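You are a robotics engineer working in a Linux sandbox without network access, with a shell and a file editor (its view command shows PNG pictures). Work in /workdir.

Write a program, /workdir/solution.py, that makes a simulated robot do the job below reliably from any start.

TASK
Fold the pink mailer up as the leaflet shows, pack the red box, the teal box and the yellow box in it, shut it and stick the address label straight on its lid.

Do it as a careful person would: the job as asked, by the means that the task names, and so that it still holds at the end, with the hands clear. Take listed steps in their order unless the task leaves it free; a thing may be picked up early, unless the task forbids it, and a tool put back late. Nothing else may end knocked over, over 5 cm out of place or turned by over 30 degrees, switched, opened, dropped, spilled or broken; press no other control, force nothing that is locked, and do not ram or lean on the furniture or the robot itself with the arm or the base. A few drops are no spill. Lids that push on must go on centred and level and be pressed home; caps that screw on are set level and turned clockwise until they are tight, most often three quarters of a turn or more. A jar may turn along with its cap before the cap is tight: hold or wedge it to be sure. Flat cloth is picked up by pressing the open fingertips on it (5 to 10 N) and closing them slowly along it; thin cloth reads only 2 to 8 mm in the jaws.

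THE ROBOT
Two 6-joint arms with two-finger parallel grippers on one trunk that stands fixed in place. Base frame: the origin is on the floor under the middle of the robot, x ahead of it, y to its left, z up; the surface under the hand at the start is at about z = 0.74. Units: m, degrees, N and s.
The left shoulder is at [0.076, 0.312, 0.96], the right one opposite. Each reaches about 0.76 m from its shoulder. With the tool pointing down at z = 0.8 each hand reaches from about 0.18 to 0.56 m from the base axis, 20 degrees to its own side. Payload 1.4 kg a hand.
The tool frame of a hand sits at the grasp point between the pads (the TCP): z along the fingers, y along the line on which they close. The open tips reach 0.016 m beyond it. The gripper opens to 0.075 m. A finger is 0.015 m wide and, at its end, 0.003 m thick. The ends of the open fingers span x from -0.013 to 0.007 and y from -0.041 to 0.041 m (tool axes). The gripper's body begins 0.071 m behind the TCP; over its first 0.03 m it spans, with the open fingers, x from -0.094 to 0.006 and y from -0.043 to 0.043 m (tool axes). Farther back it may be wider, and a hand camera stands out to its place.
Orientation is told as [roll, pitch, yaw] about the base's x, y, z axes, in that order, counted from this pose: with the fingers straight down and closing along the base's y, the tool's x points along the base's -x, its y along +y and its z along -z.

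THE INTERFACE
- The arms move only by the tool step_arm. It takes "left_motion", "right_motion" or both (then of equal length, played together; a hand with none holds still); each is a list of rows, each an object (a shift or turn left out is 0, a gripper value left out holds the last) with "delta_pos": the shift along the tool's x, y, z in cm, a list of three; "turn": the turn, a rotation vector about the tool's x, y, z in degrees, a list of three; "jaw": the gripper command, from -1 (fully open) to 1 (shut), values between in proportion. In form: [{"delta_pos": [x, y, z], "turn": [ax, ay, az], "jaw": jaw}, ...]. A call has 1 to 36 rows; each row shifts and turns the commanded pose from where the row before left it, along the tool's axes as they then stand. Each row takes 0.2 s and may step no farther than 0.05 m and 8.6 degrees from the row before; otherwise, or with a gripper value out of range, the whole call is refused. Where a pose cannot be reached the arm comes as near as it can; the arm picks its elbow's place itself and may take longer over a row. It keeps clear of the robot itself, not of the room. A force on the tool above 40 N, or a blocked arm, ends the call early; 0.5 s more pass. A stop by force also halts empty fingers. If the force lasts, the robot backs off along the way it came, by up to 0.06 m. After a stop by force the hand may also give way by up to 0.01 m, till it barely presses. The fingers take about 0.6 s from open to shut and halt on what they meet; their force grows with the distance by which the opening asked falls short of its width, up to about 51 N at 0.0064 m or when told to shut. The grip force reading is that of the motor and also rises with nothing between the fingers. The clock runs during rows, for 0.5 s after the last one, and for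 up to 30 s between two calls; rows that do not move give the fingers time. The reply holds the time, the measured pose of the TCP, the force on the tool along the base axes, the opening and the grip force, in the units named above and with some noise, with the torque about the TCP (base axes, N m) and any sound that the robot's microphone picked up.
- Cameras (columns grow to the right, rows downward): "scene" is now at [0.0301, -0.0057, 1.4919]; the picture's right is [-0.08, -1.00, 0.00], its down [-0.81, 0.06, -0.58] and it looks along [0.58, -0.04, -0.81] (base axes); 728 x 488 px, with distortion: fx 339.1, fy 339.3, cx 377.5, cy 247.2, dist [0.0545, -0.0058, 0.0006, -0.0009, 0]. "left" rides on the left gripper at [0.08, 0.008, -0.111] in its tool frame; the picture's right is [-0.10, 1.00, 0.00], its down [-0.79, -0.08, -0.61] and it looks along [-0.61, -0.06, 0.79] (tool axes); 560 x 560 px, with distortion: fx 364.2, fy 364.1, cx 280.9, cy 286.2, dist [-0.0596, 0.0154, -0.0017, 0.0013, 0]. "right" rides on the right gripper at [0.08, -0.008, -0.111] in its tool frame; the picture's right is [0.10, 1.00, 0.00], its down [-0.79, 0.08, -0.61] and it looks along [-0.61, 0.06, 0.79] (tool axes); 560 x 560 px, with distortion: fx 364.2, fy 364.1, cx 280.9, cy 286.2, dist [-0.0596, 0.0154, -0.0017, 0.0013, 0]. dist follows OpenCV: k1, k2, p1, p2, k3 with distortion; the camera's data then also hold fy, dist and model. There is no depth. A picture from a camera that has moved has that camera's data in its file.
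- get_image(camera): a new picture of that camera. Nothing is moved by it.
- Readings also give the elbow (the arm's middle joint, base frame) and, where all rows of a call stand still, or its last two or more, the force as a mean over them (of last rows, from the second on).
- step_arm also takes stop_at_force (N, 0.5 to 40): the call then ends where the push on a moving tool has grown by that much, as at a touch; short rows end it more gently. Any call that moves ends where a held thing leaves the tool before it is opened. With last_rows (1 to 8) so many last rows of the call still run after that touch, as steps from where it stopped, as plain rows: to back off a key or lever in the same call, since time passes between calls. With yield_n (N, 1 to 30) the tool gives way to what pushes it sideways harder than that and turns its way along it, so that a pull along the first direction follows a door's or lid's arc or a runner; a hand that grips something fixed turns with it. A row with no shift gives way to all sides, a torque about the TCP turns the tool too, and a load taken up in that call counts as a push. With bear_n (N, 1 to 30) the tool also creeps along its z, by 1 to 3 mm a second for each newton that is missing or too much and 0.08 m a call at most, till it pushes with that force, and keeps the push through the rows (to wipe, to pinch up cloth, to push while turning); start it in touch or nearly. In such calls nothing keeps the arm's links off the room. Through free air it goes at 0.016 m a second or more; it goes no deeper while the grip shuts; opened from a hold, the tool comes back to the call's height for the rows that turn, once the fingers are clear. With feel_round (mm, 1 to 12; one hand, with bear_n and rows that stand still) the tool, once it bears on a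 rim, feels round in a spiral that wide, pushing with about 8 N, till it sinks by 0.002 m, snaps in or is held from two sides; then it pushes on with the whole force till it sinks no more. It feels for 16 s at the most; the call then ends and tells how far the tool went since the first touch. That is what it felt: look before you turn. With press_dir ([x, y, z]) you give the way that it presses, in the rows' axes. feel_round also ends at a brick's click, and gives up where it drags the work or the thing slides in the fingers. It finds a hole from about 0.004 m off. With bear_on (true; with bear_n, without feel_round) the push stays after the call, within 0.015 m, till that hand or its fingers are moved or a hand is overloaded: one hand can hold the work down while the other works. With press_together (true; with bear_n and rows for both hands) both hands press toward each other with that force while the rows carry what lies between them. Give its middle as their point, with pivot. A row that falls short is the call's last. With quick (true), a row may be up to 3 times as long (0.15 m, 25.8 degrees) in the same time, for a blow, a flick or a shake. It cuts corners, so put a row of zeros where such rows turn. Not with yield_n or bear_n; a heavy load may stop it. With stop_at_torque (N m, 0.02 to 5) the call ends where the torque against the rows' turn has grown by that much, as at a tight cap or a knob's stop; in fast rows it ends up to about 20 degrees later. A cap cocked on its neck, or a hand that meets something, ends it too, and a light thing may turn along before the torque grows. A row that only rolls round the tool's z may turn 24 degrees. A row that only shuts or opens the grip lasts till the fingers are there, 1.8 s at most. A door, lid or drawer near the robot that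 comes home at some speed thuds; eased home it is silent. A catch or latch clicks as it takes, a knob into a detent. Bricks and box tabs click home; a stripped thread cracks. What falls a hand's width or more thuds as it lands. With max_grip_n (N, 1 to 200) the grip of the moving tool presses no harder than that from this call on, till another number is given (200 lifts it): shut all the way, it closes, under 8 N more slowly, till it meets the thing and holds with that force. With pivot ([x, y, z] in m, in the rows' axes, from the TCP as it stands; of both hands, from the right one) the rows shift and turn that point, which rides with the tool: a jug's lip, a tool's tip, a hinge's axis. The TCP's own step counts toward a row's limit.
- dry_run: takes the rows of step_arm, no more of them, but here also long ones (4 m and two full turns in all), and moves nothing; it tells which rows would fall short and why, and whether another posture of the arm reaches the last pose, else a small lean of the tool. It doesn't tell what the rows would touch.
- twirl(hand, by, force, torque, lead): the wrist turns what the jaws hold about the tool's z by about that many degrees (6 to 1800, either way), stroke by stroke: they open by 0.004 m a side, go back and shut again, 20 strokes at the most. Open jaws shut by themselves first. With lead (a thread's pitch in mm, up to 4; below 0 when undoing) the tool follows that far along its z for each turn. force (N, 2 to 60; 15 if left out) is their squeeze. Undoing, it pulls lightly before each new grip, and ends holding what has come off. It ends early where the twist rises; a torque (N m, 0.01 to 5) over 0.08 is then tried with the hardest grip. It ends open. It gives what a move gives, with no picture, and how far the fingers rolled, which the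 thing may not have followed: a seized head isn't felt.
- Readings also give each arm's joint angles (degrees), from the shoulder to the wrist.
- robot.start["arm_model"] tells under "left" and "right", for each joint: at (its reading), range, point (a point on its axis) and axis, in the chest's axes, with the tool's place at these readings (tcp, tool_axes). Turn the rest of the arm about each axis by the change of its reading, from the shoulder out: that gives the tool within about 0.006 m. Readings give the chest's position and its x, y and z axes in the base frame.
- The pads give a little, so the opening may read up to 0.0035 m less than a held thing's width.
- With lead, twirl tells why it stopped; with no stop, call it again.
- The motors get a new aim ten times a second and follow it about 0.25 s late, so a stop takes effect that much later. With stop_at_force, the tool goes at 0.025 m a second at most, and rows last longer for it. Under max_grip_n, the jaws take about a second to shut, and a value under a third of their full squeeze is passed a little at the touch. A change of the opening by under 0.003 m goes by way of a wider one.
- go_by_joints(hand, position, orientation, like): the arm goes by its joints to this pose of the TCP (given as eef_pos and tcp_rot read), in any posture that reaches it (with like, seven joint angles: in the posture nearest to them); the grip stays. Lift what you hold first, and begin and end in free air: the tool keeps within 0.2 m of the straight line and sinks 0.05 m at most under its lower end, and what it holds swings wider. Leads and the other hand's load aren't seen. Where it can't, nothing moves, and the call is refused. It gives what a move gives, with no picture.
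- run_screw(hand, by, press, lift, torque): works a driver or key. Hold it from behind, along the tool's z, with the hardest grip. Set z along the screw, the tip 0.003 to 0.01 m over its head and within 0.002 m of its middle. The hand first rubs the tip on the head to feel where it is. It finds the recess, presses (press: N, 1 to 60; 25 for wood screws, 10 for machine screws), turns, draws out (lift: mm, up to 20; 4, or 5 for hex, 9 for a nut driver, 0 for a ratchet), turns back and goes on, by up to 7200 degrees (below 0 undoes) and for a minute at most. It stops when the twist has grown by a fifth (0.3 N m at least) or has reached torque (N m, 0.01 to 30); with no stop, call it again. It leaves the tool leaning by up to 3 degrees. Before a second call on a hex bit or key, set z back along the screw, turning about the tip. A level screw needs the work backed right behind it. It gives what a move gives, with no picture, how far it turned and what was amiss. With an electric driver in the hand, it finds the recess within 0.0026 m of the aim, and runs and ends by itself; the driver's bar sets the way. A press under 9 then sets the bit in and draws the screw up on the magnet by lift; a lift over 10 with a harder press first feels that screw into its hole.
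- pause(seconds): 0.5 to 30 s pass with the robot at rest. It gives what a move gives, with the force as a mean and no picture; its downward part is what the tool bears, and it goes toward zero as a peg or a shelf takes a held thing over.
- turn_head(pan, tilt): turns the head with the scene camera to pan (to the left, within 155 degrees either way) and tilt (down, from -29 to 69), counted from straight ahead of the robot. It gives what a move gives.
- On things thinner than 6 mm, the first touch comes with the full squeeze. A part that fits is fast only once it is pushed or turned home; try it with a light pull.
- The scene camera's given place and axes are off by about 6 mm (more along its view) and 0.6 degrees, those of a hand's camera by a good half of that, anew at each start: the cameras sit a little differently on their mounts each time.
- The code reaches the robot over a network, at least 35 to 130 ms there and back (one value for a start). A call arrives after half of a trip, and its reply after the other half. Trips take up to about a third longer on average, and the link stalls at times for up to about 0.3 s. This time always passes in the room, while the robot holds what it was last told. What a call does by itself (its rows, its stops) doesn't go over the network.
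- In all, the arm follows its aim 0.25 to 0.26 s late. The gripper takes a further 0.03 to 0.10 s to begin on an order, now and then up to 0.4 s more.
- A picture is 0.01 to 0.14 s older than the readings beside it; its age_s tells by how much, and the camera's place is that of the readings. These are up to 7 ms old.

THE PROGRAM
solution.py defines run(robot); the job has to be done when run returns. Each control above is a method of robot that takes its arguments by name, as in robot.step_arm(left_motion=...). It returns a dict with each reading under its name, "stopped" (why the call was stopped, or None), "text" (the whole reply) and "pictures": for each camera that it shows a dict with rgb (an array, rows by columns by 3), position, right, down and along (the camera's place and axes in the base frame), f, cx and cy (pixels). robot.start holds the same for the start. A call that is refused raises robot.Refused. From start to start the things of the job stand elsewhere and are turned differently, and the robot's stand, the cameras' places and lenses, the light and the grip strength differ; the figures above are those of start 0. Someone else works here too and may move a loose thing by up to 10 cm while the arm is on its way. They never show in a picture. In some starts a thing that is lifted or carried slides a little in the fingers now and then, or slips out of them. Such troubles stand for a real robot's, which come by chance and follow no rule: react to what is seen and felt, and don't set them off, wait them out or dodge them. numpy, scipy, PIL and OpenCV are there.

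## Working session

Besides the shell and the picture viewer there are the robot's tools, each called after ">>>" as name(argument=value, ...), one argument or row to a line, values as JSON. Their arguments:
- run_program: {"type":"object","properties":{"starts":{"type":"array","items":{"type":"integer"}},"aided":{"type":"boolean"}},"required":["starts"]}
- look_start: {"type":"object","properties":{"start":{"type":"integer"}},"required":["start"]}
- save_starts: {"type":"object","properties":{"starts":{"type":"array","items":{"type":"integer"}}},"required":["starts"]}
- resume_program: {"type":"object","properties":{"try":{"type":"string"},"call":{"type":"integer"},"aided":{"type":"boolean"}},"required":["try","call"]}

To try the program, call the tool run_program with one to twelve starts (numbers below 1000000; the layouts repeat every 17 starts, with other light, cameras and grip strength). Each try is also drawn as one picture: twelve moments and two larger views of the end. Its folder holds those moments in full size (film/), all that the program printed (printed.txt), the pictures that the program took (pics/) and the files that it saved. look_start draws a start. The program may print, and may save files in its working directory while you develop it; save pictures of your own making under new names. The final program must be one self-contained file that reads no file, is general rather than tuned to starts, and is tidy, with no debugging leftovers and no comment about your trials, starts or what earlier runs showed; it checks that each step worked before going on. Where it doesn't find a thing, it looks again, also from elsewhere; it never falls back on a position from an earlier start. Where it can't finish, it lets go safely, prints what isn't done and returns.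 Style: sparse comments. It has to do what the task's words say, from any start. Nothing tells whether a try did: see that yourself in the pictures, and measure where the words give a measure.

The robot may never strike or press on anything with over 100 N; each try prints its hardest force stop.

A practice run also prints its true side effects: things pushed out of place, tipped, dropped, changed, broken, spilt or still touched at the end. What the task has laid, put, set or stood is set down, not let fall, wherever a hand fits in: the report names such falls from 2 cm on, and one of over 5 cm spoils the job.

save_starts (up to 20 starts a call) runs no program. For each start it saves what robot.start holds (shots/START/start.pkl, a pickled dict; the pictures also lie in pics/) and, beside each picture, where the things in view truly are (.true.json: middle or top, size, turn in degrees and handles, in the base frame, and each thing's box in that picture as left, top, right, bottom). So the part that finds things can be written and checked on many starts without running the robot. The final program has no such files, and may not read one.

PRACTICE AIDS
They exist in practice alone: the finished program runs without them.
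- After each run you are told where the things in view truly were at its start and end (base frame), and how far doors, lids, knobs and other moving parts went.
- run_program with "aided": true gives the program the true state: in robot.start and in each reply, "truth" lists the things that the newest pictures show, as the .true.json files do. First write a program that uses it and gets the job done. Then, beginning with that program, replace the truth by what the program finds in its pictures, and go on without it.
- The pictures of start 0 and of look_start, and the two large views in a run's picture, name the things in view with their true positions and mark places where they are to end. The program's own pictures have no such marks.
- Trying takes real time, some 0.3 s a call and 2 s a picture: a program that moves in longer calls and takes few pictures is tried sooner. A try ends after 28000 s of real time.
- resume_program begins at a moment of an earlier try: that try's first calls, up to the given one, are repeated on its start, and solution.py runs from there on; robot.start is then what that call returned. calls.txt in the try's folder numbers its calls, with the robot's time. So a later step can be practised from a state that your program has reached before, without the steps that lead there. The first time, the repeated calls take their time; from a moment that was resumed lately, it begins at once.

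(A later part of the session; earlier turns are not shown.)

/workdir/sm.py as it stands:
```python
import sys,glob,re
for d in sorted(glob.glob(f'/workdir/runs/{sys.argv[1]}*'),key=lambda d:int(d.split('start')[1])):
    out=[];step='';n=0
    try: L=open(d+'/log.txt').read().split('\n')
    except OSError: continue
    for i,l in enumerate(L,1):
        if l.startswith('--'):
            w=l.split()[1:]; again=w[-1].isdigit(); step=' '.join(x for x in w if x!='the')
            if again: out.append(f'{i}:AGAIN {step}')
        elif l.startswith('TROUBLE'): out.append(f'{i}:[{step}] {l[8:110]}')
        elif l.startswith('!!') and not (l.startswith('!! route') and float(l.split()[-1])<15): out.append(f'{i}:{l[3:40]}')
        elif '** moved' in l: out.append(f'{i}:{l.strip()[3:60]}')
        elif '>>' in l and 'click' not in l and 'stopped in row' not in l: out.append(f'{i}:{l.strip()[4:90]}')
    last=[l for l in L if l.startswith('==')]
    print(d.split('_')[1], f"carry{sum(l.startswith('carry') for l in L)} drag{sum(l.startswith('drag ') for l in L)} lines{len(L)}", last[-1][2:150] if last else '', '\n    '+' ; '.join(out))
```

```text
truly, parts that move: pink mailer front wall turns from 90 (shut) to 0 (open) degrees: 0 at the start, 0 to 142.7 on the way, 91.2 at the end; pink mailer left front ear turns from 90 (shut) to 0 (open) degrees: 0 at the start, -9.2 to 172 on the way, 89.5 at the end; pink mailer left inner wall turns from 90 (shut) to 0 (open) degrees: -0 at the start, -0 to 106.3 on the way, 90.7 at the end; pink mailer right front ear turns from 90 (shut) to 0 (open) degrees: 0 at the start, -9.2 to 172 on the way, 89.5 at the end; pink mailer left wall top turns from 90 (shut) to 0 (open) degrees: -0 at the start, -0 to 103.8 on the way, 88.6 at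 the end; pink mailer left outer wall turns from 90 (shut) to 0 (open) degrees: -0 at the start, -0 to 90.4 on the way, 89.6 at the end; pink mailer left back ear turns from 90 (shut) to 0 (open) degrees: -0 at the start, -81.9 to 172 on the way, 89.5 at the end; pink mailer right outer wall turns from 90 (shut) to 0 (open) degrees: 0 at the start, -0.3 to 90.4 on the way, 89.6 at the end
LEFT ['shut the lid'] BW84 LLW-4 LID50 TF50 t[30 -52 12]0/0 y[33 33 11]0/0 r[-18 0 11]176/0 a[-373 -155 75]-63/0

start 46: the program ran to its end; ended at 981 s after 624 calls; force stops 0; side effects: none; picture: runs/098_start46/film.png
truly, at the start (base frame, m): pink mailer middle [0.298, -0.154, 0.741], turned -75.0 degrees; red box middle [0.44, 0.131, 0.759], turned -105.0 degrees; pink mailer inside top [0.301, -0.153, 0.742], turned -75.0 degrees; teal box middle [0.358, 0.154, 0.76], turned -105.0 degrees; yellow box middle [0.276, 0.177, 0.759], turned -105.0 degrees; address label middle [0.309, -0.462, 0.815], turned -119.0 degrees; pink mailer right outer wall middle [0.33, -0.272, 0.741], turned to -0.0 degrees (shut 90.0, open 0.0); pink mailer right wall top middle [0.339, -0.304, 0.741], turned to 0.0 degrees (shut 90.0, open 0.0); pink mailer right front ear middle [0.245, -0.286, 0.741], turned to -0.0 degrees (shut 90.0, open 0.0); pink mailer right back ear middle [0.41, -0.241, 0.741], turned to 0.0 degrees (shut 90.0, open 0.0); pink mailer right inner wall middle [0.348, -0.336, 0.741], turned to 0.0 degrees (shut 90.0, open 0.0); pink mailer front wall middle [0.214, -0.177, 0.741], turned to 0.0 degrees (shut 90.0, open 0.0); pink mailer back wall middle [0.381, -0.131, 0.741], turned to -0.0 degrees (shut 90.0, open 0.0); pink mailer right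 lid wing middle [0.494, -0.21, 0.741], turned to 0.0 degrees (shut 90.0, open 0.0); yellow polishing cloth middle [0.49, 0.377, 0.757], its own corners [[0.392, 0.399, 0.741], [0.432, 0.38, 0.742], [0.567, 0.332, 0.741], [0.553, 0.462, 0.741]], 27% lying open; pink mailer lid middle [0.464, -0.108, 0.741], turned to -0.0 degrees (shut 90.0, open 0.0)
truly, at the end (base frame, m): pink mailer middle [0.339, -0.063, 0.741], turned -20.0 degrees; address label middle [0.309, -0.463, 0.815], turned -119.0 degrees; label feeder middle [0.346, -0.483, 0.777], turned -119.0 degrees; purple gift board middle [0.358, 0.154, 0.745], turned -105.0 degrees; yellow polishing cloth middle [0.49, 0.377, 0.757], its own corners [[0.392, 0.399, 0.741], [0.432, 0.38, 0.742], [0.567, 0.332, 0.741], [0.553, 0.462, 0.741]], 27% lying open; pink mailer left wall top middle [0.255, -0.032, 0.803], turned to 87.8 degrees (shut 90.0, open 0.0); pink mailer tuck flap middle [0.321, -0.112, 0.789], turned to 100.6 degrees (shut 90.0, open 0.0); pink mailer left lid wing middle [0.26, -0.038, 0.787], turned to 90.5 degrees (shut 90.0, open 0.0); pink mailer left outer wall middle [0.253, -0.032, 0.772], turned to 89.6 degrees (shut 90.0, open 0.0); pink mailer left inner wall middle [0.258, -0.033, 0.773], turned to 91.6 degrees (shut 90.0, open 0.0); pink mailer back wall middle [0.357, -0.011, 0.772], turned to 91.2 degrees (shut 90.0, open 0.0); pink mailer front wall middle [0.32, -0.115, 0.772], turned to 90.8 degrees (shut 90.0, open 0.0); teal display cloth middle [0.505, -0.685, 0.766], its own corners [[0.503, -0.673, 0.741], [0.583, -0.716, 0.741], [0.519, -0.709, 0.793], [0.398, -0.626, 0.741]], 19% lying open
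truly, parts that move: pink mailer right outer wall turns from 90 (shut) to 0 (open) degrees: -0 at the start, -0.2 to 90.5 on the way, 89.6 at the end; pink mailer right wall top turns from 90 (shut) to 0 (open) degrees: 0 at the start, 0 to 102 on the way, 87.6 at the end; pink mailer right front ear turns from 90 (shut) to 0 (open) degrees: -0 at the start, -18.1 to 172 on the way, 89.5 at the end; pink mailer right back ear turns from 90 (shut) to 0 (open) degrees: 0 at the start, -72.1 to 172 on the way, 89.5 at the end; pink mailer right inner wall turns from 90 (shut) to 0 (open) degrees: 0 at the start, 0 to 101.9 on the way, 91.7 at the end; pink mailer front wall turns from 90 (shut) to 0 (open) degrees: 0 at the start, 0 to 146.5 on the way, 90.8 at the end; pink mailer back wall turns from 90 (shut) to 0 (open) degrees: -0 at the start, -0.3 to 167.1 on the way, 91.2 at the end; pink mailer right lid wing turns from 90 (shut) to 0 (open) degrees: 0 at the start, -1.1 to 172 on the way, 89.7 at the end
LEFT ['stick the label on'] BW91 TF101 t[20 -40 12]85/0? y[25 24 11]85/0? r[-27 4 11]-4/0? a[-386 -109 75]-99/1

start 47: the program ran to its end; ended at 1085 s after 681 calls; force stops 0; side effects: none; picture: runs/098_start47/film.png
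truly, at the start (base frame, m): pink mailer middle [0.332, -0.24, 0.741], turned -53.0 degrees; red box middle [0.301, 0.133, 0.759], turned 100.0 degrees; pink mailer inside top [0.335, -0.238, 0.742], turned -53.0 degrees; teal box middle [0.385, 0.148, 0.76], turned 100.0 degrees; yellow box middle [0.468, 0.164, 0.759], turned 100.0 degrees; address label middle [0.384, -0.503, 0.815], turned -126.0 degrees; pink mailer front wall middle [0.262, -0.292, 0.741], turned to 0.0 degrees (shut 90.0, open 0.0); pink mailer left front ear middle [0.195, -0.201, 0.741], turned to -0.0 degrees (shut 90.0, open 0.0); pink mailer right front ear middle [0.331, -0.382, 0.741], turned to -0.0 degrees (shut 90.0, open 0.0); pink mailer left outer wall middle [0.259, -0.142, 0.741], turned to -0.0 degrees (shut 90.0, open 0.0); pink mailer back wall middle [0.401, -0.188, 0.741], turned to -0.0 degrees (shut 90.0, open 0.0); pink mailer right outer wall middle [0.405, -0.338, 0.741], turned to -0.0 degrees (shut 90.0, open 0.0); purple gift board middle [0.385, 0.148, 0.745], turned 100.0 degrees; pink mailer left inner wall middle [0.219, -0.089, 0.741], turned to 0.0 degrees (shut 90.0, open 0.0); pink mailer left wall top middle [0.239, -0.116, 0.741], turned to 0.0 degrees (shut 90.0, open 0.0); pink mailer left back ear middle [0.332, -0.098, 0.741], turned to 0.0 degrees (shut 90.0, open 0.0)
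truly, at the end (base frame, m): pink mailer middle [0.344, -0.099, 0.741], turned -9.0 degrees; address label middle [0.384, -0.503, 0.815], turned -126.0 degrees; label feeder middle [0.419, -0.528, 0.777], turned -126.0 degrees; purple gift board middle [0.385, 0.148, 0.745], turned 100.0 degrees; pink mailer tuck flap middle [0.335, -0.162, 0.867], turned to 27.4 degrees (shut 90.0, open 0.0); yellow polishing cloth middle [0.54, 0.327, 0.757], its own corners [[0.442, 0.349, 0.741], [0.482, 0.33, 0.742], [0.617, 0.282, 0.741], [0.603, 0.412, 0.741]], 27% lying open; pink mailer front wall middle [0.336, -0.154, 0.772], turned to 91.2 degrees (shut 90.0, open 0.0); pink mailer left lid wing middle [0.262, -0.091, 0.815], turned to 90.2 degrees (shut 90.0, open 0.0); pink mailer left wall top middle [0.256, -0.086, 0.803], turned to 87.4 degrees (shut 90.0, open 0.0); pink mailer back wall middle [0.352, -0.044, 0.772], turned to 91.2 degrees (shut 90.0, open 0.0); pink mailer lid middle [0.346, -0.09, 0.834], turned to 54.9 degrees (shut 90.0, open 0.0)
truly, parts that move: pink mailer front wall turns from 90 (shut) to 0 (open) degrees: 0 at the start, 0 to 147 on the way, 91.2 at the end; pink mailer left front ear turns from 90 (shut) to 0 (open) degrees: -0 at the start, -19.9 to 172 on the way, 89.5 at the end; pink mailer right front ear turns from 90 (shut) to 0 (open) degrees: -0 at the start, -19.9 to 172 on the way, 89.5 at the end; pink mailer left outer wall turns from 90 (shut) to 0 (open) degrees: -0 at the start, -0.4 to 90.4 on the way, 89.6 at the end; pink mailer back wall turns from 90 (shut) to 0 (open) degrees: -0 at the start, -0.3 to 168.6 on the way, 91.2 at the end; pink mailer right outer wall turns from 90 (shut) to 0 (open) degrees: -0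 at the start, -0.1 to 90.5 on the way, 89.6 at the end; pink mailer left inner wall turns from 90 (shut) to 0 (open) degrees: 0 at the start, -0.1 to 108.7 on the way, 92 at the end; pink mailer left wall top turns from 90 (shut) to 0 (open) degrees: 0 at the start, -0.1 to 103.5 on the way, 87.4 at the end
LEFT ['shut the lid'] BW91 LID55 TF27 t[23 -43 12]-180/0 y[32 29 11]-180/0 r[3 0 11]175/0? a[-393 -103 75]-117/0

start 37: the program ran to its end; ended at 1374 s after 842 calls; force stops 1, the hardest at 40 N; side effects: none; picture: runs/098_start37/film.png
truly, at the start (base frame, m): pink mailer middle [0.494, -0.256, 0.741], turned 24.0 degrees; red box middle [0.354, 0.074, 0.759], turned 111.0 degrees; pink mailer inside top [0.493, -0.252, 0.742], turned 24.0 degrees; teal box middle [0.433, 0.105, 0.76], turned 111.0 degrees; yellow box middle [0.512, 0.136, 0.759], turned 111.0 degrees; address label middle [0.422, -0.557, 0.815], turned -69.0 degrees; pink mailer tuck flap middle [0.391, -0.022, 0.741], turned to -0.0 degrees (shut 90.0, open 0.0); purple gift board middle [0.433, 0.105, 0.745], turned 111.0 degrees; pink mailer left back ear middle [0.356, -0.224, 0.741], turned to 0.0 degrees (shut 90.0, open 0.0); pink mailer left inner wall middle [0.322, -0.332, 0.741], turned to 0.0 degrees (shut 90.0, open 0.0); pink mailer left wall top middle [0.352, -0.319, 0.741], turned to 0.0 degrees (shut 90.0, open 0.0); pink mailer left outer wall middle [0.383, -0.305, 0.741], turned to -0.0 degrees (shut 90.0, open 0.0); pink mailer left lid wing middle [0.327, -0.139, 0.741], turned to 0.0 degrees (shut 90.0, open 0.0); pink mailer lid middle [0.425, -0.098, 0.741], turned to 0.0 degrees (shut 90.0, open 0.0); pink mailer left front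 ear middle [0.425, -0.38, 0.741], turned to -0.0 degrees (shut 90.0, open 0.0); pink mailer back wall middle [0.459, -0.176, 0.741], turned to -0.0 degrees (shut 90.0, open 0.0)
truly, at the end (base frame, m): address label middle [0.364, -0.1, 0.803], turned -14.0 degrees; label feeder middle [0.462, -0.542, 0.777], turned -69.0 degrees; purple gift board middle [0.431, 0.112, 0.745], turned 109.0 degrees; pink mailer front wall middle [0.328, -0.151, 0.772], turned to 89.1 degrees (shut 90.0, open 0.0); pink mailer tuck flap middle [0.328, -0.149, 0.771], turned to 88.1 degrees (shut 90.0, open 0.0); yellow polishing cloth middle [0.59, 0.327, 0.757], its own corners [[0.492, 0.349, 0.741], [0.532, 0.33, 0.742], [0.667, 0.282, 0.741], [0.653, 0.412, 0.741]], 27% lying open; pink mailer left wall top middle [0.256, -0.075, 0.803], turned to 88.1 degrees (shut 90.0, open 0.0); pink mailer lid middle [0.342, -0.096, 0.801], turned to 91.4 degrees (shut 90.0, open 0.0); pink mailer left lid wing middle [0.262, -0.076, 0.778], turned to 90.9 degrees (shut 90.0, open 0.0)
truly, parts that move: pink mailer tuck flap turns from 90 (shut) to 0 (open) degrees: -0 at the start, -9.7 to 117.2 on the way, 88.1 at the end; pink mailer left back ear turns from 90 (shut) to 0 (open) degrees: 0 at the start, -78.4 to 172 on the way, 89.5 at the end; pink mailer left inner wall turns from 90 (shut) to 0 (open) degrees: 0 at the start, 0 to 105.8 on the way, 91.3 at the end; pink mailer left wall top turns from 90 (shut) to 0 (open) degrees: 0 at the start, 0 to 103.2 on the way, 88.1 at the end; pink mailer left outer wall turns from 90 (shut) to 0 (open) degrees: -0 at the start, -1.9 to 90.4 on the way, 89.6 at the end; pink mailer left lid wing turns from 90 (shut) to 0 (open)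 degrees: 0 at the start, -5.2 to 172.1 on the way, 90.9 at the end; pink mailer lid turns from 90 (shut) to 0 (open) degrees: 0 at the start, -46.5 to 91.4 on the way, 91.4 at the end; pink mailer left front ear turns from 90 (shut) to 0 (open) degrees: -0 at the start, -9.2 to 172 on the way, 89.5 at the end
LEFT ['stick the label on'] LID91 TF88 t[55 -37 12]-176/0? y[49 31 11]-176/0? r[-1 4 11]-178/0? a[2 -22 63]1/2

start 41: the program ran to its end; ended at 1136 s after 724 calls; force stops 1, the hardest at 40 N; side effects: none; picture: runs/098_start41/film.png
truly, at the start (base frame, m): pink mailer middle [0.344, -0.25, 0.741], turned -111.0 degrees; red box middle [0.529, 0.121, 0.759], turned -91.0 degrees; pink mailer inside top [0.348, -0.251, 0.742], turned -111.0 degrees; teal box middle [0.444, 0.123, 0.76], turned -91.0 degrees; yellow box middle [0.359, 0.125, 0.759], turned -91.0 degrees; address label middle [0.365, -0.507, 0.815], turned -122.0 degrees; pink mailer right outer wall middle [0.3, -0.364, 0.741], turned to -0.0 degrees (shut 90.0, open 0.0); pink mailer right back ear middle [0.383, -0.386, 0.741], turned to 0.0 degrees (shut 90.0, open 0.0); pink mailer right wall top middle [0.288, -0.395, 0.741], turned to 0.0 degrees (shut 90.0, open 0.0); pink mailer right inner wall middle [0.276, -0.425, 0.741], turned to 0.0 degrees (shut 90.0, open 0.0); pink mailer back wall middle [0.425, -0.281, 0.741], turned to -0.0 degrees (shut 90.0, open 0.0); pink mailer right front ear middle [0.223, -0.325, 0.741], turned to -0.0 degrees (shut 90.0, open 0.0); pink mailer left front ear middle [0.305, -0.113, 0.741], turned to -0.0 degrees (shut 90.0, open 0.0); pink mailer right lid wing middle [0.468, -0.411, 0.741], turned to 0.0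 degrees (shut 90.0, open 0.0); label feeder middle [0.402, -0.529, 0.777], turned -122.0 degrees; pink mailer front wall middle [0.263, -0.219, 0.741], turned to 0.0 degrees (shut 90.0, open 0.0)
truly, at the end (base frame, m): address label middle [0.356, -0.068, 0.803], turned -10.0 degrees; label feeder middle [0.401, -0.53, 0.777], turned -121.0 degrees; purple gift board middle [0.444, 0.123, 0.745], turned -91.0 degrees; yellow polishing cloth middle [0.54, 0.327, 0.757], its own corners [[0.442, 0.349, 0.741], [0.482, 0.33, 0.742], [0.617, 0.282, 0.741], [0.603, 0.412, 0.741]], 27% lying open; pink mailer back wall middle [0.338, -0.01, 0.772], turned to 90.5 degrees (shut 90.0, open 0.0); pink mailer left wall top middle [0.241, -0.049, 0.803], turned to 88.2 degrees (shut 90.0, open 0.0); pink mailer left lid wing middle [0.248, -0.05, 0.778], turned to 90.5 degrees (shut 90.0, open 0.0); pink mailer left outer wall middle [0.239, -0.048, 0.772], turned to 89.6 degrees (shut 90.0, open 0.0); pink mailer lid middle [0.329, -0.064, 0.801], turned to 91.6 degrees (shut 90.0, open 0.0); pink mailer front wall middle [0.318, -0.12, 0.772], turned to 88.9 degrees (shut 90.0, open 0.0); pink mailer tuck flap middle [0.319, -0.118, 0.771], turned to 87.9 degrees (shut 90.0, open 0.0)
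truly, parts that move: pink mailer right outer wall turns from 90 (shut) to 0 (open) degrees: -0 at the start, -0.1 to 90.5 on the way, 89.6 at the end; pink mailer right back ear turns from 90 (shut) to 0 (open) degrees: 0 at the start, -81.9 to 172 on the way, 89.5 at the end; pink mailer right wall top turns from 90 (shut) to 0 (open) degrees: 0 at the start, -0.1 to 103.3 on the way, 87.7 at the end; pink mailer right inner wall turns from 90 (shut) to 0 (open) degrees: 0 at the start, -0.1 to 95.6 on the way, 91.7 at the end; pink mailer back wall turns from 90 (shut) to 0 (open) degrees: -0 at the start, -0.2 to 168.2 on the way, 90.5 at the end; pink mailer right front ear turns from 90 (shut) to 0 (open) degrees: -0 at the start, -17.7 to 172 on the way, 89.5 at the end; pink mailer left front ear turns from 90 (shut) to 0 (open) degrees: -0 at the start, -17.7 to 172 on the way, 89.5 at the end; pink mailer right lid wing turns from 90 (shut) to 0 (open) degrees: 0 at the start, -1.3 to 172 on the way, 89.4 at the end
LEFT ['stick the label on'] BW90 LID92 TF88 t[29 -42 12]1/0? y[24 25 11]86/0? r[-24 -6 11]2/0? a[1 -27 63]1/2

start 36: the program ran to its end; ended at 973 s after 638 calls; force stops 0; side effects: none; picture: runs/098_start36/film.png
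truly, at the start (base frame, m): pink mailer middle [0.495, 0.086, 0.741], turned 170.0 degrees; red box middle [0.375, 0.336, 0.759], turned 79.0 degrees; pink mailer inside top [0.495, 0.083, 0.742], turned 170.0 degrees; teal box middle [0.458, 0.32, 0.76], turned 79.0 degrees; yellow box middle [0.541, 0.303, 0.759], turned 79.0 degrees; address label middle [0.432, -0.351, 0.815], turned -75.0 degrees; pink mailer right lid wing middle [0.36, -0.066, 0.741], turned to 0.0 degrees (shut 90.0, open 0.0); pink mailer right back ear middle [0.369, 0.023, 0.741], turned to 0.0 degrees (shut 90.0, open 0.0); pink mailer right inner wall middle [0.31, 0.12, 0.741], turned to 0.0 degrees (shut 90.0, open 0.0); pink mailer right wall top middle [0.343, 0.114, 0.741], turned to 0.0 degrees (shut 90.0, open 0.0); pink mailer right outer wall middle [0.375, 0.108, 0.741], turned to -0.0 degrees (shut 90.0, open 0.0); pink mailer lid middle [0.465, -0.084, 0.741], turned to 0.0 degrees (shut 90.0, open 0.0); pink mailer tuck flap middle [0.45, -0.165, 0.741], turned to -0.0 degrees (shut 90.0, open 0.0); pink mailer back wall middle [0.48, 0.001, 0.741], turned to -0.0 degrees (shut 90.0, open 0.0); pink mailer right front ear middle [0.399, 0.191, 0.741], turned to -0.0 degrees (shut 90.0, open 0.0); purple gift board middle [0.458, 0.32, 0.745], turned 79.0 degrees
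truly, at the end (base frame, m): address label middle [0.374, 0.003, 0.802], turned -11.0 degrees; purple gift board middle [0.458, 0.32, 0.745], turned 79.0 degrees; pink mailer left wall top middle [0.264, 0.025, 0.803], turned to 87.2 degrees (shut 90.0, open 0.0); pink mailer back wall middle [0.361, 0.062, 0.772], turned to 91.1 degrees (shut 90.0, open 0.0); label feeder middle [0.474, -0.34, 0.777], turned -75.0 degrees; pink mailer left lid wing middle [0.27, 0.023, 0.778], turned to 91.0 degrees (shut 90.0, open 0.0); pink mailer left outer wall middle [0.262, 0.025, 0.772], turned to 89.6 degrees (shut 90.0, open 0.0); pink mailer lid middle [0.351, 0.008, 0.801], turned to 91.0 degrees (shut 90.0, open 0.0); pink mailer right wall top middle [0.438, -0.009, 0.803], turned to 88.2 degrees (shut 90.0, open 0.0); pink mailer right lid wing middle [0.432, -0.008, 0.778], turned to 89.9 degrees (shut 90.0, open 0.0); pink mailer tuck flap middle [0.341, -0.046, 0.771], turned to 88.6 degrees (shut 90.0, open 0.0); pink mailer front wall middle [0.34, -0.048, 0.772], turned to 89.3 degrees (shut 90.0, open 0.0); pink mailer right inner wall middle [0.435, -0.009, 0.773], turned to 91.1 degrees (shut 90.0, open 0.0); pink mailer right outer wall middle [0.44, -0.01, 0.772], turned to 89.6 degrees (shut 90.0, open 0.0)
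truly, parts that move: pink mailer right lid wing turns from 90 (shut) to 0 (open) degrees: 0 at the start, 0 to 172 on the way, 89.9 at the end; pink mailer right back ear turns from 90 (shut) to 0 (open) degrees: 0 at the start, -78.9 to 172 on the way, 89.5 at the end; pink mailer right inner wall turns from 90 (shut) to 0 (open) degrees: 0 at the start, 0 to 95.9 on the way, 91.1 at the end; pink mailer right wall top turns from 90 (shut) to 0 (open) degrees: 0 at the start, -0.2 to 103.8 on the way, 88.2 at the end; pink mailer right outer wall turns from 90 (shut) to 0 (open) degrees: -0 at the start, -0.1 to 90.4 on the way, 89.6 at the end; pink mailer lid turns from 90 (shut) to 0 (open) degrees: 0 at the start, -35.6 to 92.2 on the way, 91 at the end; pink mailer tuck flap turns from 90 (shut) to 0 (open) degrees: -0 at the start, -9.1 to 118.8 on the way, 88.6 at the end; pink mailer back wall turns from 90 (shut) to 0 (open) degrees: -0 at the start, -0.1 to 167.6 on the way, 91.1 at the end
LEFT [] BW91 LWT87 LID91 TF89 t[29 -41 12]-179/0? y[28 26 11]-179/0? r[-26 -2 11]4/0? a[-1 -24 62]0/2

start 40: the program ran to its end; ended at 511 s after 303 calls; force stops 0; side effects: none; picture: runs/098_start40/film.png
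truly, at the start (base frame, m): pink mailer middle [0.328, -0.182, 0.741], turned -99.0 degrees; red box middle [0.485, 0.149, 0.759], turned 88.0 degrees; pink mailer inside top [0.332, -0.182, 0.742], turned -99.0 degrees; teal box middle [0.57, 0.146, 0.76], turned 88.0 degrees; yellow box middle [0.655, 0.144, 0.759], turned 88.0 degrees; address label middle [0.383, -0.497, 0.815], turned -77.0 degrees; pink mailer front wall middle [0.242, -0.168, 0.741], turned to 0.0 degrees (shut 90.0, open 0.0); pink mailer right front ear middle [0.226, -0.28, 0.741], turned to -0.0 degrees (shut 90.0, open 0.0); pink mailer right outer wall middle [0.309, -0.302, 0.741], turned to -0.0 degrees (shut 90.0, open 0.0); pink mailer left front ear middle [0.261, -0.057, 0.741], turned to -0.0 degrees (shut 90.0, open 0.0); pink mailer back wall middle [0.414, -0.195, 0.741], turned to -0.0 degrees (shut 90.0, open 0.0); pink mailer left outer wall middle [0.347, -0.061, 0.741], turned to -0.0 degrees (shut 90.0, open 0.0); pink mailer right wall top middle [0.304, -0.335, 0.741], turned to 0.0 degrees (shut 90.0, open 0.0); pink mailer right back ear middle [0.395, -0.307, 0.741], turned to 0.0 degrees (shut 90.0, open 0.0); pink mailer left wall top middle [0.352, -0.028, 0.741], turned to 0.0 degrees (shut 90.0, open 0.0); pink mailer left back ear middle [0.43, -0.083, 0.741], turned to 0.0 degrees (shut 90.0, open 0.0)
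truly, at the end (base frame, m): pink mailer middle [0.361, -0.176, 0.755], turned -88.0 degrees; red box middle [0.485, 0.149, 0.759], turned 88.0 degrees; pink mailer inside top [0.365, -0.176, 0.755], turned -88.0 degrees; teal box middle [0.57, 0.146, 0.76], turned 88.0 degrees; yellow box middle [0.655, 0.144, 0.759], turned 88.0 degrees; address label middle [0.383, -0.497, 0.815], turned -77.0 degrees; pink mailer right front ear middle [0.311, -0.291, 0.798], turned to 0.1 degrees (shut 90.0, open 0.0); pink mailer right inner wall middle [0.369, -0.364, 0.756], turned to 0.1 degrees (shut 90.0, open 0.0); label feeder middle [0.425, -0.488, 0.777], turned -77.0 degrees; pink mailer right wall top middle [0.367, -0.331, 0.756], turned to 0.1 degrees (shut 90.0, open 0.0); pink mailer right outer wall middle [0.366, -0.298, 0.755], turned to 0.6 degrees (shut 90.0, open 0.0); pink mailer front wall middle [0.307, -0.178, 0.8], turned to 75.4 degrees (shut 90.0, open 0.0); yellow polishing cloth middle [0.54, 0.377, 0.757], its own corners [[0.442, 0.399, 0.741], [0.482, 0.38, 0.742], [0.617, 0.332, 0.741], [0.603, 0.462, 0.741]], 27% lying open; pink mailer right back ear middle [0.448, -0.286, 0.747], turned to -0.8 degrees (shut 90.0, open 0.0); pink mailer left inner wall middle [0.354, 0.012, 0.755], turned to 0.0 degrees (shut 90.0, open 0.0); pink mailer left wall top middle [0.355, -0.021, 0.755], turned to -0.1 degrees (shut 90.0, open 0.0)
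truly, parts that move: pink mailer front wall turns from 90 (shut) to 0 (open) degrees: 0 at the start, 0 to 144.7 on the way, 75.4 at the end; pink mailer right front ear turns from 90 (shut) to 0 (open) degrees: -0 at the start, -12.6 to 0.2 on the way, 0.1 at the end; pink mailer right outer wall turns from 90 (shut) to 0 (open) degrees: -0 at the start, -0 to 1.2 on the way, 0.6 at the end; pink mailer left front ear turns from 90 (shut) to 0 (open) degrees: -0 at the start, -12.6 to 172 on the way, 92.1 at the end; pink mailer back wall turns from 90 (shut) to 0 (open) degrees: -0 at the start, -0.2 to 163.8 on the way, 26.7 at the end; pink mailer left outer wall turns from 90 (shut) to 0 (open) degrees: -0 at the start, -0.2 to 0.6 on the way, 0.3 at the end; pink mailer right wall top turns from 90 (shut) to 0 (open) degrees: 0 at the start, -0.2 to 0.1 on the way, 0.1 at the end; pink mailer right back ear turns from 90 (shut) to 0 (open) degrees: 0 at the start, -34.8 to 0.7 on the way, -0.8 at the end
LEFT ['fold the left ears in'] FW75
```

```bash
cd /workdir && python3 sm.py 098 2>&1 | head -300
```

```text
start25 carry10 drag1 lines502  stick the label on: call 638 t 1014.2 view 138 M405,-8,80 BW91 LID91 t[21 -47 12]-1/0? y[34 24 11]0/0? r[-23 4 11]-7/0? a[-1 -25 62]0/2 
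    118:AGAIN fold back wall 1 ; 204:AGAIN fold left ears in 1 ; 424:moved yellow box [-26 -139 -8]
start26 carry6 drag1 lines319  pack the red box (not yet): call 405 t 622.0 view 96 M409,-105,-11  t[26 -44 12]-178/0 y[29 24 11]-180/0 r[-174 264 19]-99/0 a[53 -363 75]-21/0 
    291:[pack red box] the red box lies where it cannot be gripped M409,-105,-11  ; 294:AGAIN pack red box 1 ; 297:[pack red box 1] the red box lies where it cannot be gripped M409,-105,-11  ; 300:AGAIN pack red box 2 ; 303:[pack red box 2] the red box lies where it cannot be gripped M409,-105,-11  ; 306:AGAIN pack red box 3 ; 309:[pack red box 3] the red box lies where it cannot be gripped M409,-105,-11  ; 312:AGAIN pack red box 4 ; 315:[pack red box 4] the red box lies where it cannot be gripped M409,-105,-11  ; 318:[pack red box 4] hopeless given up M409,-105,-11 
start28 carry11 drag5 lines517  shut the lid (not yet): call 583 t 926.6 view 124 M346,-14,64/86 BW86 TF63 t[16 -44 27]-180/90 y[14 24 24]-180/90 r[44 5 22]179/90 a[-307 -250 75]- 
    103:'the right forearm leant on something, up to 5 N'] ; 107:AGAIN fold back wall 1 ; 166:route right 13 1 [1 16] 9.8 9.8 60.81 ; 214:AGAIN fold left ears in 1 ; 241:route right 26 2 [0 18] -1.85 -1.85 6 ; 326:moved teal box [1 -4 0] ; 345:moved yellow box [1 -4 0] ; 380:'the left forearm leant on something, up to 6 N'] ; 382:'the left forearm leant on something, up to 6 N'] ; 453:route left 21 2 [1 18] 127.02 8.65 11 ; 489:AGAIN shut lid 1 ; 511:moved yellow box [-229 -400 5] ; 516:[shut lid 1] hopeless the mailer is out of sight or out of shape M323,-132,72/87 TF62
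start31 carry8 drag1 lines457  stick the label on: call 590 t 910.6 view 124 M358,-85,67 BW91 TF97 t[59 -40 12]0/0? y[45 34 11]4/0? r[4 8 11]-174/0? a[0 -22 71]1/7 
    152:AGAIN fold left ears in 1 ; 376:route left 10 1 [1 16] 5.35 5.35 11.1
start33 carry10 drag4 lines592  stick the label on (not yet): call 742 t 1173.8 view 174 M360,-58,66 BW91 TF88 t[21 -41 12]-90/0? y[30 26 11]-180/0? r[-25 12 11]177/0? a[0 -26 62] 
    202:"right hand out of reach, approached as far as the arm can: row 7 (row 7: the arm woul ; 203:[roll right wall] a pose was out of reach M345,-134,-4/1 RBE84 RFE93 ; 206:AGAIN roll right wall 1 ; 452:AGAIN shut lid 1 ; 484:AGAIN shut lid 2 ; 548:[stick label on] stopped in row 3 (left hand): the force on the tool passed its limit at 40 N (the readings are from af ; 551:AGAIN stick label on 1 ; 558:[stick label on 1] the label was not found M360,-58,66 BW91 LID91 TF88 ; 561:AGAIN stick label on 2 ; 568:[stick label on 2] the label was not found M360,-58,66 BW91 LID91 TF88 ; 571:AGAIN stick label on 3 ; 578:[stick label on 3] the label was not found M360,-58,66 BW91 LID91 TF88 ; 581:AGAIN stick label on 4 ; 588:[stick label on 4] the label was not found M360,-58,66 BW91 LID91 TF88 ; 591:[stick label on 4] hopeless given up M360,-58,66 BW91 TF88
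start36 carry15 drag2 lines497  stick the label on: call 638 t 973.0 view 133 M351,9,79 BW91 LWT87 LID91 TF89 t[29 -41 12]-179/0? y[28 26 11]-179/0? r[-26 -2 11]4/0? a[-1 -24 62]0 
    120:room right -3 behind
start37 carry19 drag2 lines666  stick the label on (not yet): call 842 t 1374.2 view 190 M340,-99,75 LID91 TF88 t[55 -37 12]-176/0? y[49 31 11]-176/0? r[-1 4 11]-178/0? a[2 -22 63 
    219:AGAIN fold left ears in 1 ; 240:AGAIN fold left ears in 2 ; 246:moved red box [-2 5 0] ; 248:moved teal box [-1 5 0] ; 251:moved purple gift board [-1 5 0] ; 258:moved red box [-1 4 0] ; 265:AGAIN fold left ears in 3 ; 430:moved red box [-4 -1 0] ; 479:room right 0 off ; 497:room left -7 None ; 530:AGAIN shut lid 1 ; 562:AGAIN shut lid 2 ; 621:[stick label on] stopped in row 3 (left hand): the force on the tool passed its limit at 40 N (the readings are from af ; 624:AGAIN stick label on 1 ; 632:[stick label on 1] the label is not where it was seen M340,-99,75 BW91 LID91 TF88 ; 635:AGAIN stick label on 2 ; 643:[stick label on 2] the label is not where it was seen M340,-99,75 BW91 LID91 TF88 ; 646:AGAIN stick label on 3 ; 654:[stick label on 3] the label is not where it was seen M340,-99,75 BW91 LID91 TF88 ; 657:AGAIN stick label on 4 ; 662:[stick label on 4] the label is not where it was seen M340,-99,75 BW91 LID91 TF88 ; 665:[stick label on 4] hopeless given up M340,-99,75 LID91 TF88
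start40 carry4 drag2 lines205  fold the left ears in (not yet): call 303 t 511.3 view 74 M361,-176,2/14 FW75  
    4:room left -2 None ; 157:AGAIN fold left ears in 1 ; 166:AGAIN fold left ears in 2 ; 175:AGAIN fold left ears in 3 ; 195:AGAIN fold left ears in 4 ; 204:[fold left ears in 4] hopeless given up M361,-176,2/14 FW75
start41 carry11 drag2 lines563  stick the label on (not yet): call 724 t 1135.9 view 167 M330,-66,79 BW90 LID92 TF88 t[29 -42 12]1/0? y[24 25 11]86/0? r[-24 -6 11]2/0? a[1 -27 63] 
    4:room left -1 None ; 5:room left -3 None ; 6:room left -9 None ; 103:AGAIN fold back wall 1 ; 185:AGAIN fold left ears in 1 ; 197:AGAIN fold left ears in 2 ; 237:AGAIN fold right ears in 1 ; 456:route left 21 2 [1 18] 127 9.28 10.85 ; 519:[stick label on] stopped in row 3 (left hand): the force on the tool passed its limit at 40 N (the readings are from af ; 522:AGAIN stick label on 1 ; 529:[stick label on 1] the label was not found M330,-66,79 BW90 LID92 TF88 ; 532:AGAIN stick label on 2 ; 539:[stick label on 2] the label was not found M330,-66,79 BW90 LID92 TF88 ; 542:AGAIN stick label on 3 ; 549:[stick label on 3] the label was not found M330,-66,79 BW90 LID92 TF88 ; 552:AGAIN stick label on 4 ; 559:[stick label on 4] the label was not found M330,-66,79 BW90 LID92 TF88 ; 562:[stick label on 4] hopeless given up M330,-66,79 BW90 LID92 TF88
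start44 carry15 drag0 lines566  shut the lid (not yet): call 670 t 1153.3 view 143 M367,98,81 BW84 LLW-4 LID50 TF50 t[30 -52 12]0/0 y[33 33 11]0/0 r[-18 0 11]176/0 a[-373 -155 75] 
    15:"right hand out of reach, approached as far as the arm can: row 5 (row 5: the arm woul ; 16:[draw mailer clear] a pose was out of reach M438,48,38  ; 17:moved red box [-2 -4 0] ; 18:moved purple gift board [-1 -4 0] ; 19:"right hand out of reach, approached as far as the arm can: row 4 (row 4: the arm woul ; 20:moved red box [-45 -47 0] ; 21:moved teal box [-35 -29 0] ; 22:moved yellow box [-23 -5 0] ; 23:moved purple gift board [-34 -25 0] ; 24:'right hand out of reach, approached as far as the arm can: row 18 (row 18: joint 4 at ; 27:AGAIN draw mailer clear 1 ; 33:AGAIN draw mailer clear 2 ; 39:AGAIN draw mailer clear 3 ; 45:AGAIN draw mailer clear 4 ; 59:AGAIN raise front wall 1 ; 63:moved red box [-4 -3 -1] ; 87:moved red box [6 5 0] ; 90:moved red box [-46 -30 1] ; 91:moved teal box [-31 -14 0] ; 92:moved yellow box [-18 0 -1] ; 94:moved red box [-29 -13 -2] ; 95:moved teal box [-20 -6 -1] ; 96:moved yellow box [-11 1 0] ; 100:moved purple gift board [-51 -20 -1] ; 115:moved red box [-1 4 0] ; 116:moved teal box [0 4 0] ; 117:moved purple gift board [0 4 0] ; 154:AGAIN fold back wall 1 ; 181:AGAIN fold back wall 2 ; 186:[fold back wall 2] the hand met something M404,-119,89 BW69 FW51 RFE2 ; 189:AGAIN fold back wall 3 ; 280:room left 1 None ; 289:moved red box [11 7 0] ; 290:moved teal box [7 4 0] ; 291:moved yellow box [3 5 0] ; 295:moved purple gift board [6 4 0] ; 330:route right 26 3 [0 18] 4.84 4.84 66. ; 467:'the left forearm leant on something, up to 6 N'] ; 469:'the left forearm leant on something, up to 9 N'] ; 500:'the right forearm leant on something, up to 21 N'] ; 521:AGAIN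 fold right wing 1 ; 552:room left 0 None ; 561:[shut lid] the hand met something M372,127,81/53 LID90 TF55 ; 562:moved purple gift board [0 14 0] ; 565:[shut lid] hopeless given up M367,98,81 BW84 LLW-4 LID50 TF50
start46 carry11 drag2 lines511  stick the label on (not yet): call 624 t 980.5 view 150 M339,-63,70 BW91 TF101 t[20 -40 12]85/0? y[25 24 11]85/0? r[-27 4 11]-4/0? a[-386 -109 75]- 
    164:AGAIN fold left ears in 1 ; 434:room right -2 None ; 435:room right -1 None ; 436:room right -1 None ; 442:[stick label on] the label is not in the hand M339,-63,70 BW91 LID82 TF101 ; 445:AGAIN stick label on 1 ; 450:room right -2 None ; 451:room right -1 None ; 452:room right -1 None ; 459:[stick label on 1] the label is not in the hand M339,-63,70 BW91 LID82 TF101 ; 462:AGAIN stick label on 2 ; 467:room right -2 None ; 468:room right -1 None ; 469:room right -1 None ; 475:[stick label on 2] the label is not in the hand M339,-63,70 BW91 LID82 TF101 ; 478:AGAIN stick label on 3 ; 483:room right -2 None ; 484:room right -1 None ; 485:room right -1 None ; 491:[stick label on 3] the label is not in the hand M339,-63,70 BW91 LID82 TF101 ; 494:AGAIN stick label on 4 ; 499:room right -2 None ; 500:room right -1 None ; 501:room right -1 None ; 507:[stick label on 4] the label is not in the hand M339,-63,70 BW91 LID82 TF101 ; 510:[stick label on 4] hopeless given up M339,-63,70 BW91 TF101
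start47 carry7 drag5 lines564  shut the lid (not yet): call 681 t 1084.6 view 147 M344,-99,81 BW91 LID55 TF27 t[23 -43 12]-180/0 y[32 29 11]-180/0 r[3 0 11]175/0? a[-393 -103 75] 
    30:AGAIN raise front wall 1 ; 42:"left hand out of reach, approached as far as the arm can: row 3 (row 3: the arm would ; 43:[raise front wall 1] a pose was out of reach M344,-231,37  ; 44:"left hand out of reach, approached as far as the arm can: row 4 (row 4: the arm would ; 45:"left hand out of reach, approached as far as the arm can: row 1 (row 1: the arm would ; 46:"left hand out of reach, approached as far as the arm can: row 1 (row 1: the arm would ; 47:"left hand out of reach, approached as far as the arm can: row 1 (row 1: the arm would ; 49:AGAIN raise front wall 2 ; 54:"left hand out of reach, approached as far as the arm can: row 3 (row 3: the arm would ; 55:[raise front wall 2] a pose was out of reach M344,-230,37  ; 59:AGAIN raise front wall 3 ; 63:"left hand out of reach, approached as far as the arm can: row 3 (row 3: the arm would ; 64:[raise front wall 3] a pose was out of reach M344,-230,37  ; 65:"left hand out of reach, approached as far as the arm can: row 4 (row 4: the arm would ; 66:"left hand out of reach, approached as far as the arm can: row 1 (row 1: the arm would ; 67:"left hand out of reach, approached as far as the arm can: row 1 (row 1: the arm would ; 68:"left hand out of reach, approached as far as the arm can: row 1 (row 1: the arm would ; 70:AGAIN raise front wall 4 ; 140:AGAIN fold back wall 1 ; 178:moved red box [30 -1 0] ; 186:moved red box [1 -9 0] ; 226:AGAIN fold left ears in 1 ; 473:AGAIN shut lid 1 ; 503:AGAIN shut lid 2 ; 533:AGAIN shut lid 3 ; 563:[shut lid 3] hopeless given up M344,-99,81 BW91 LID55 TF27
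```

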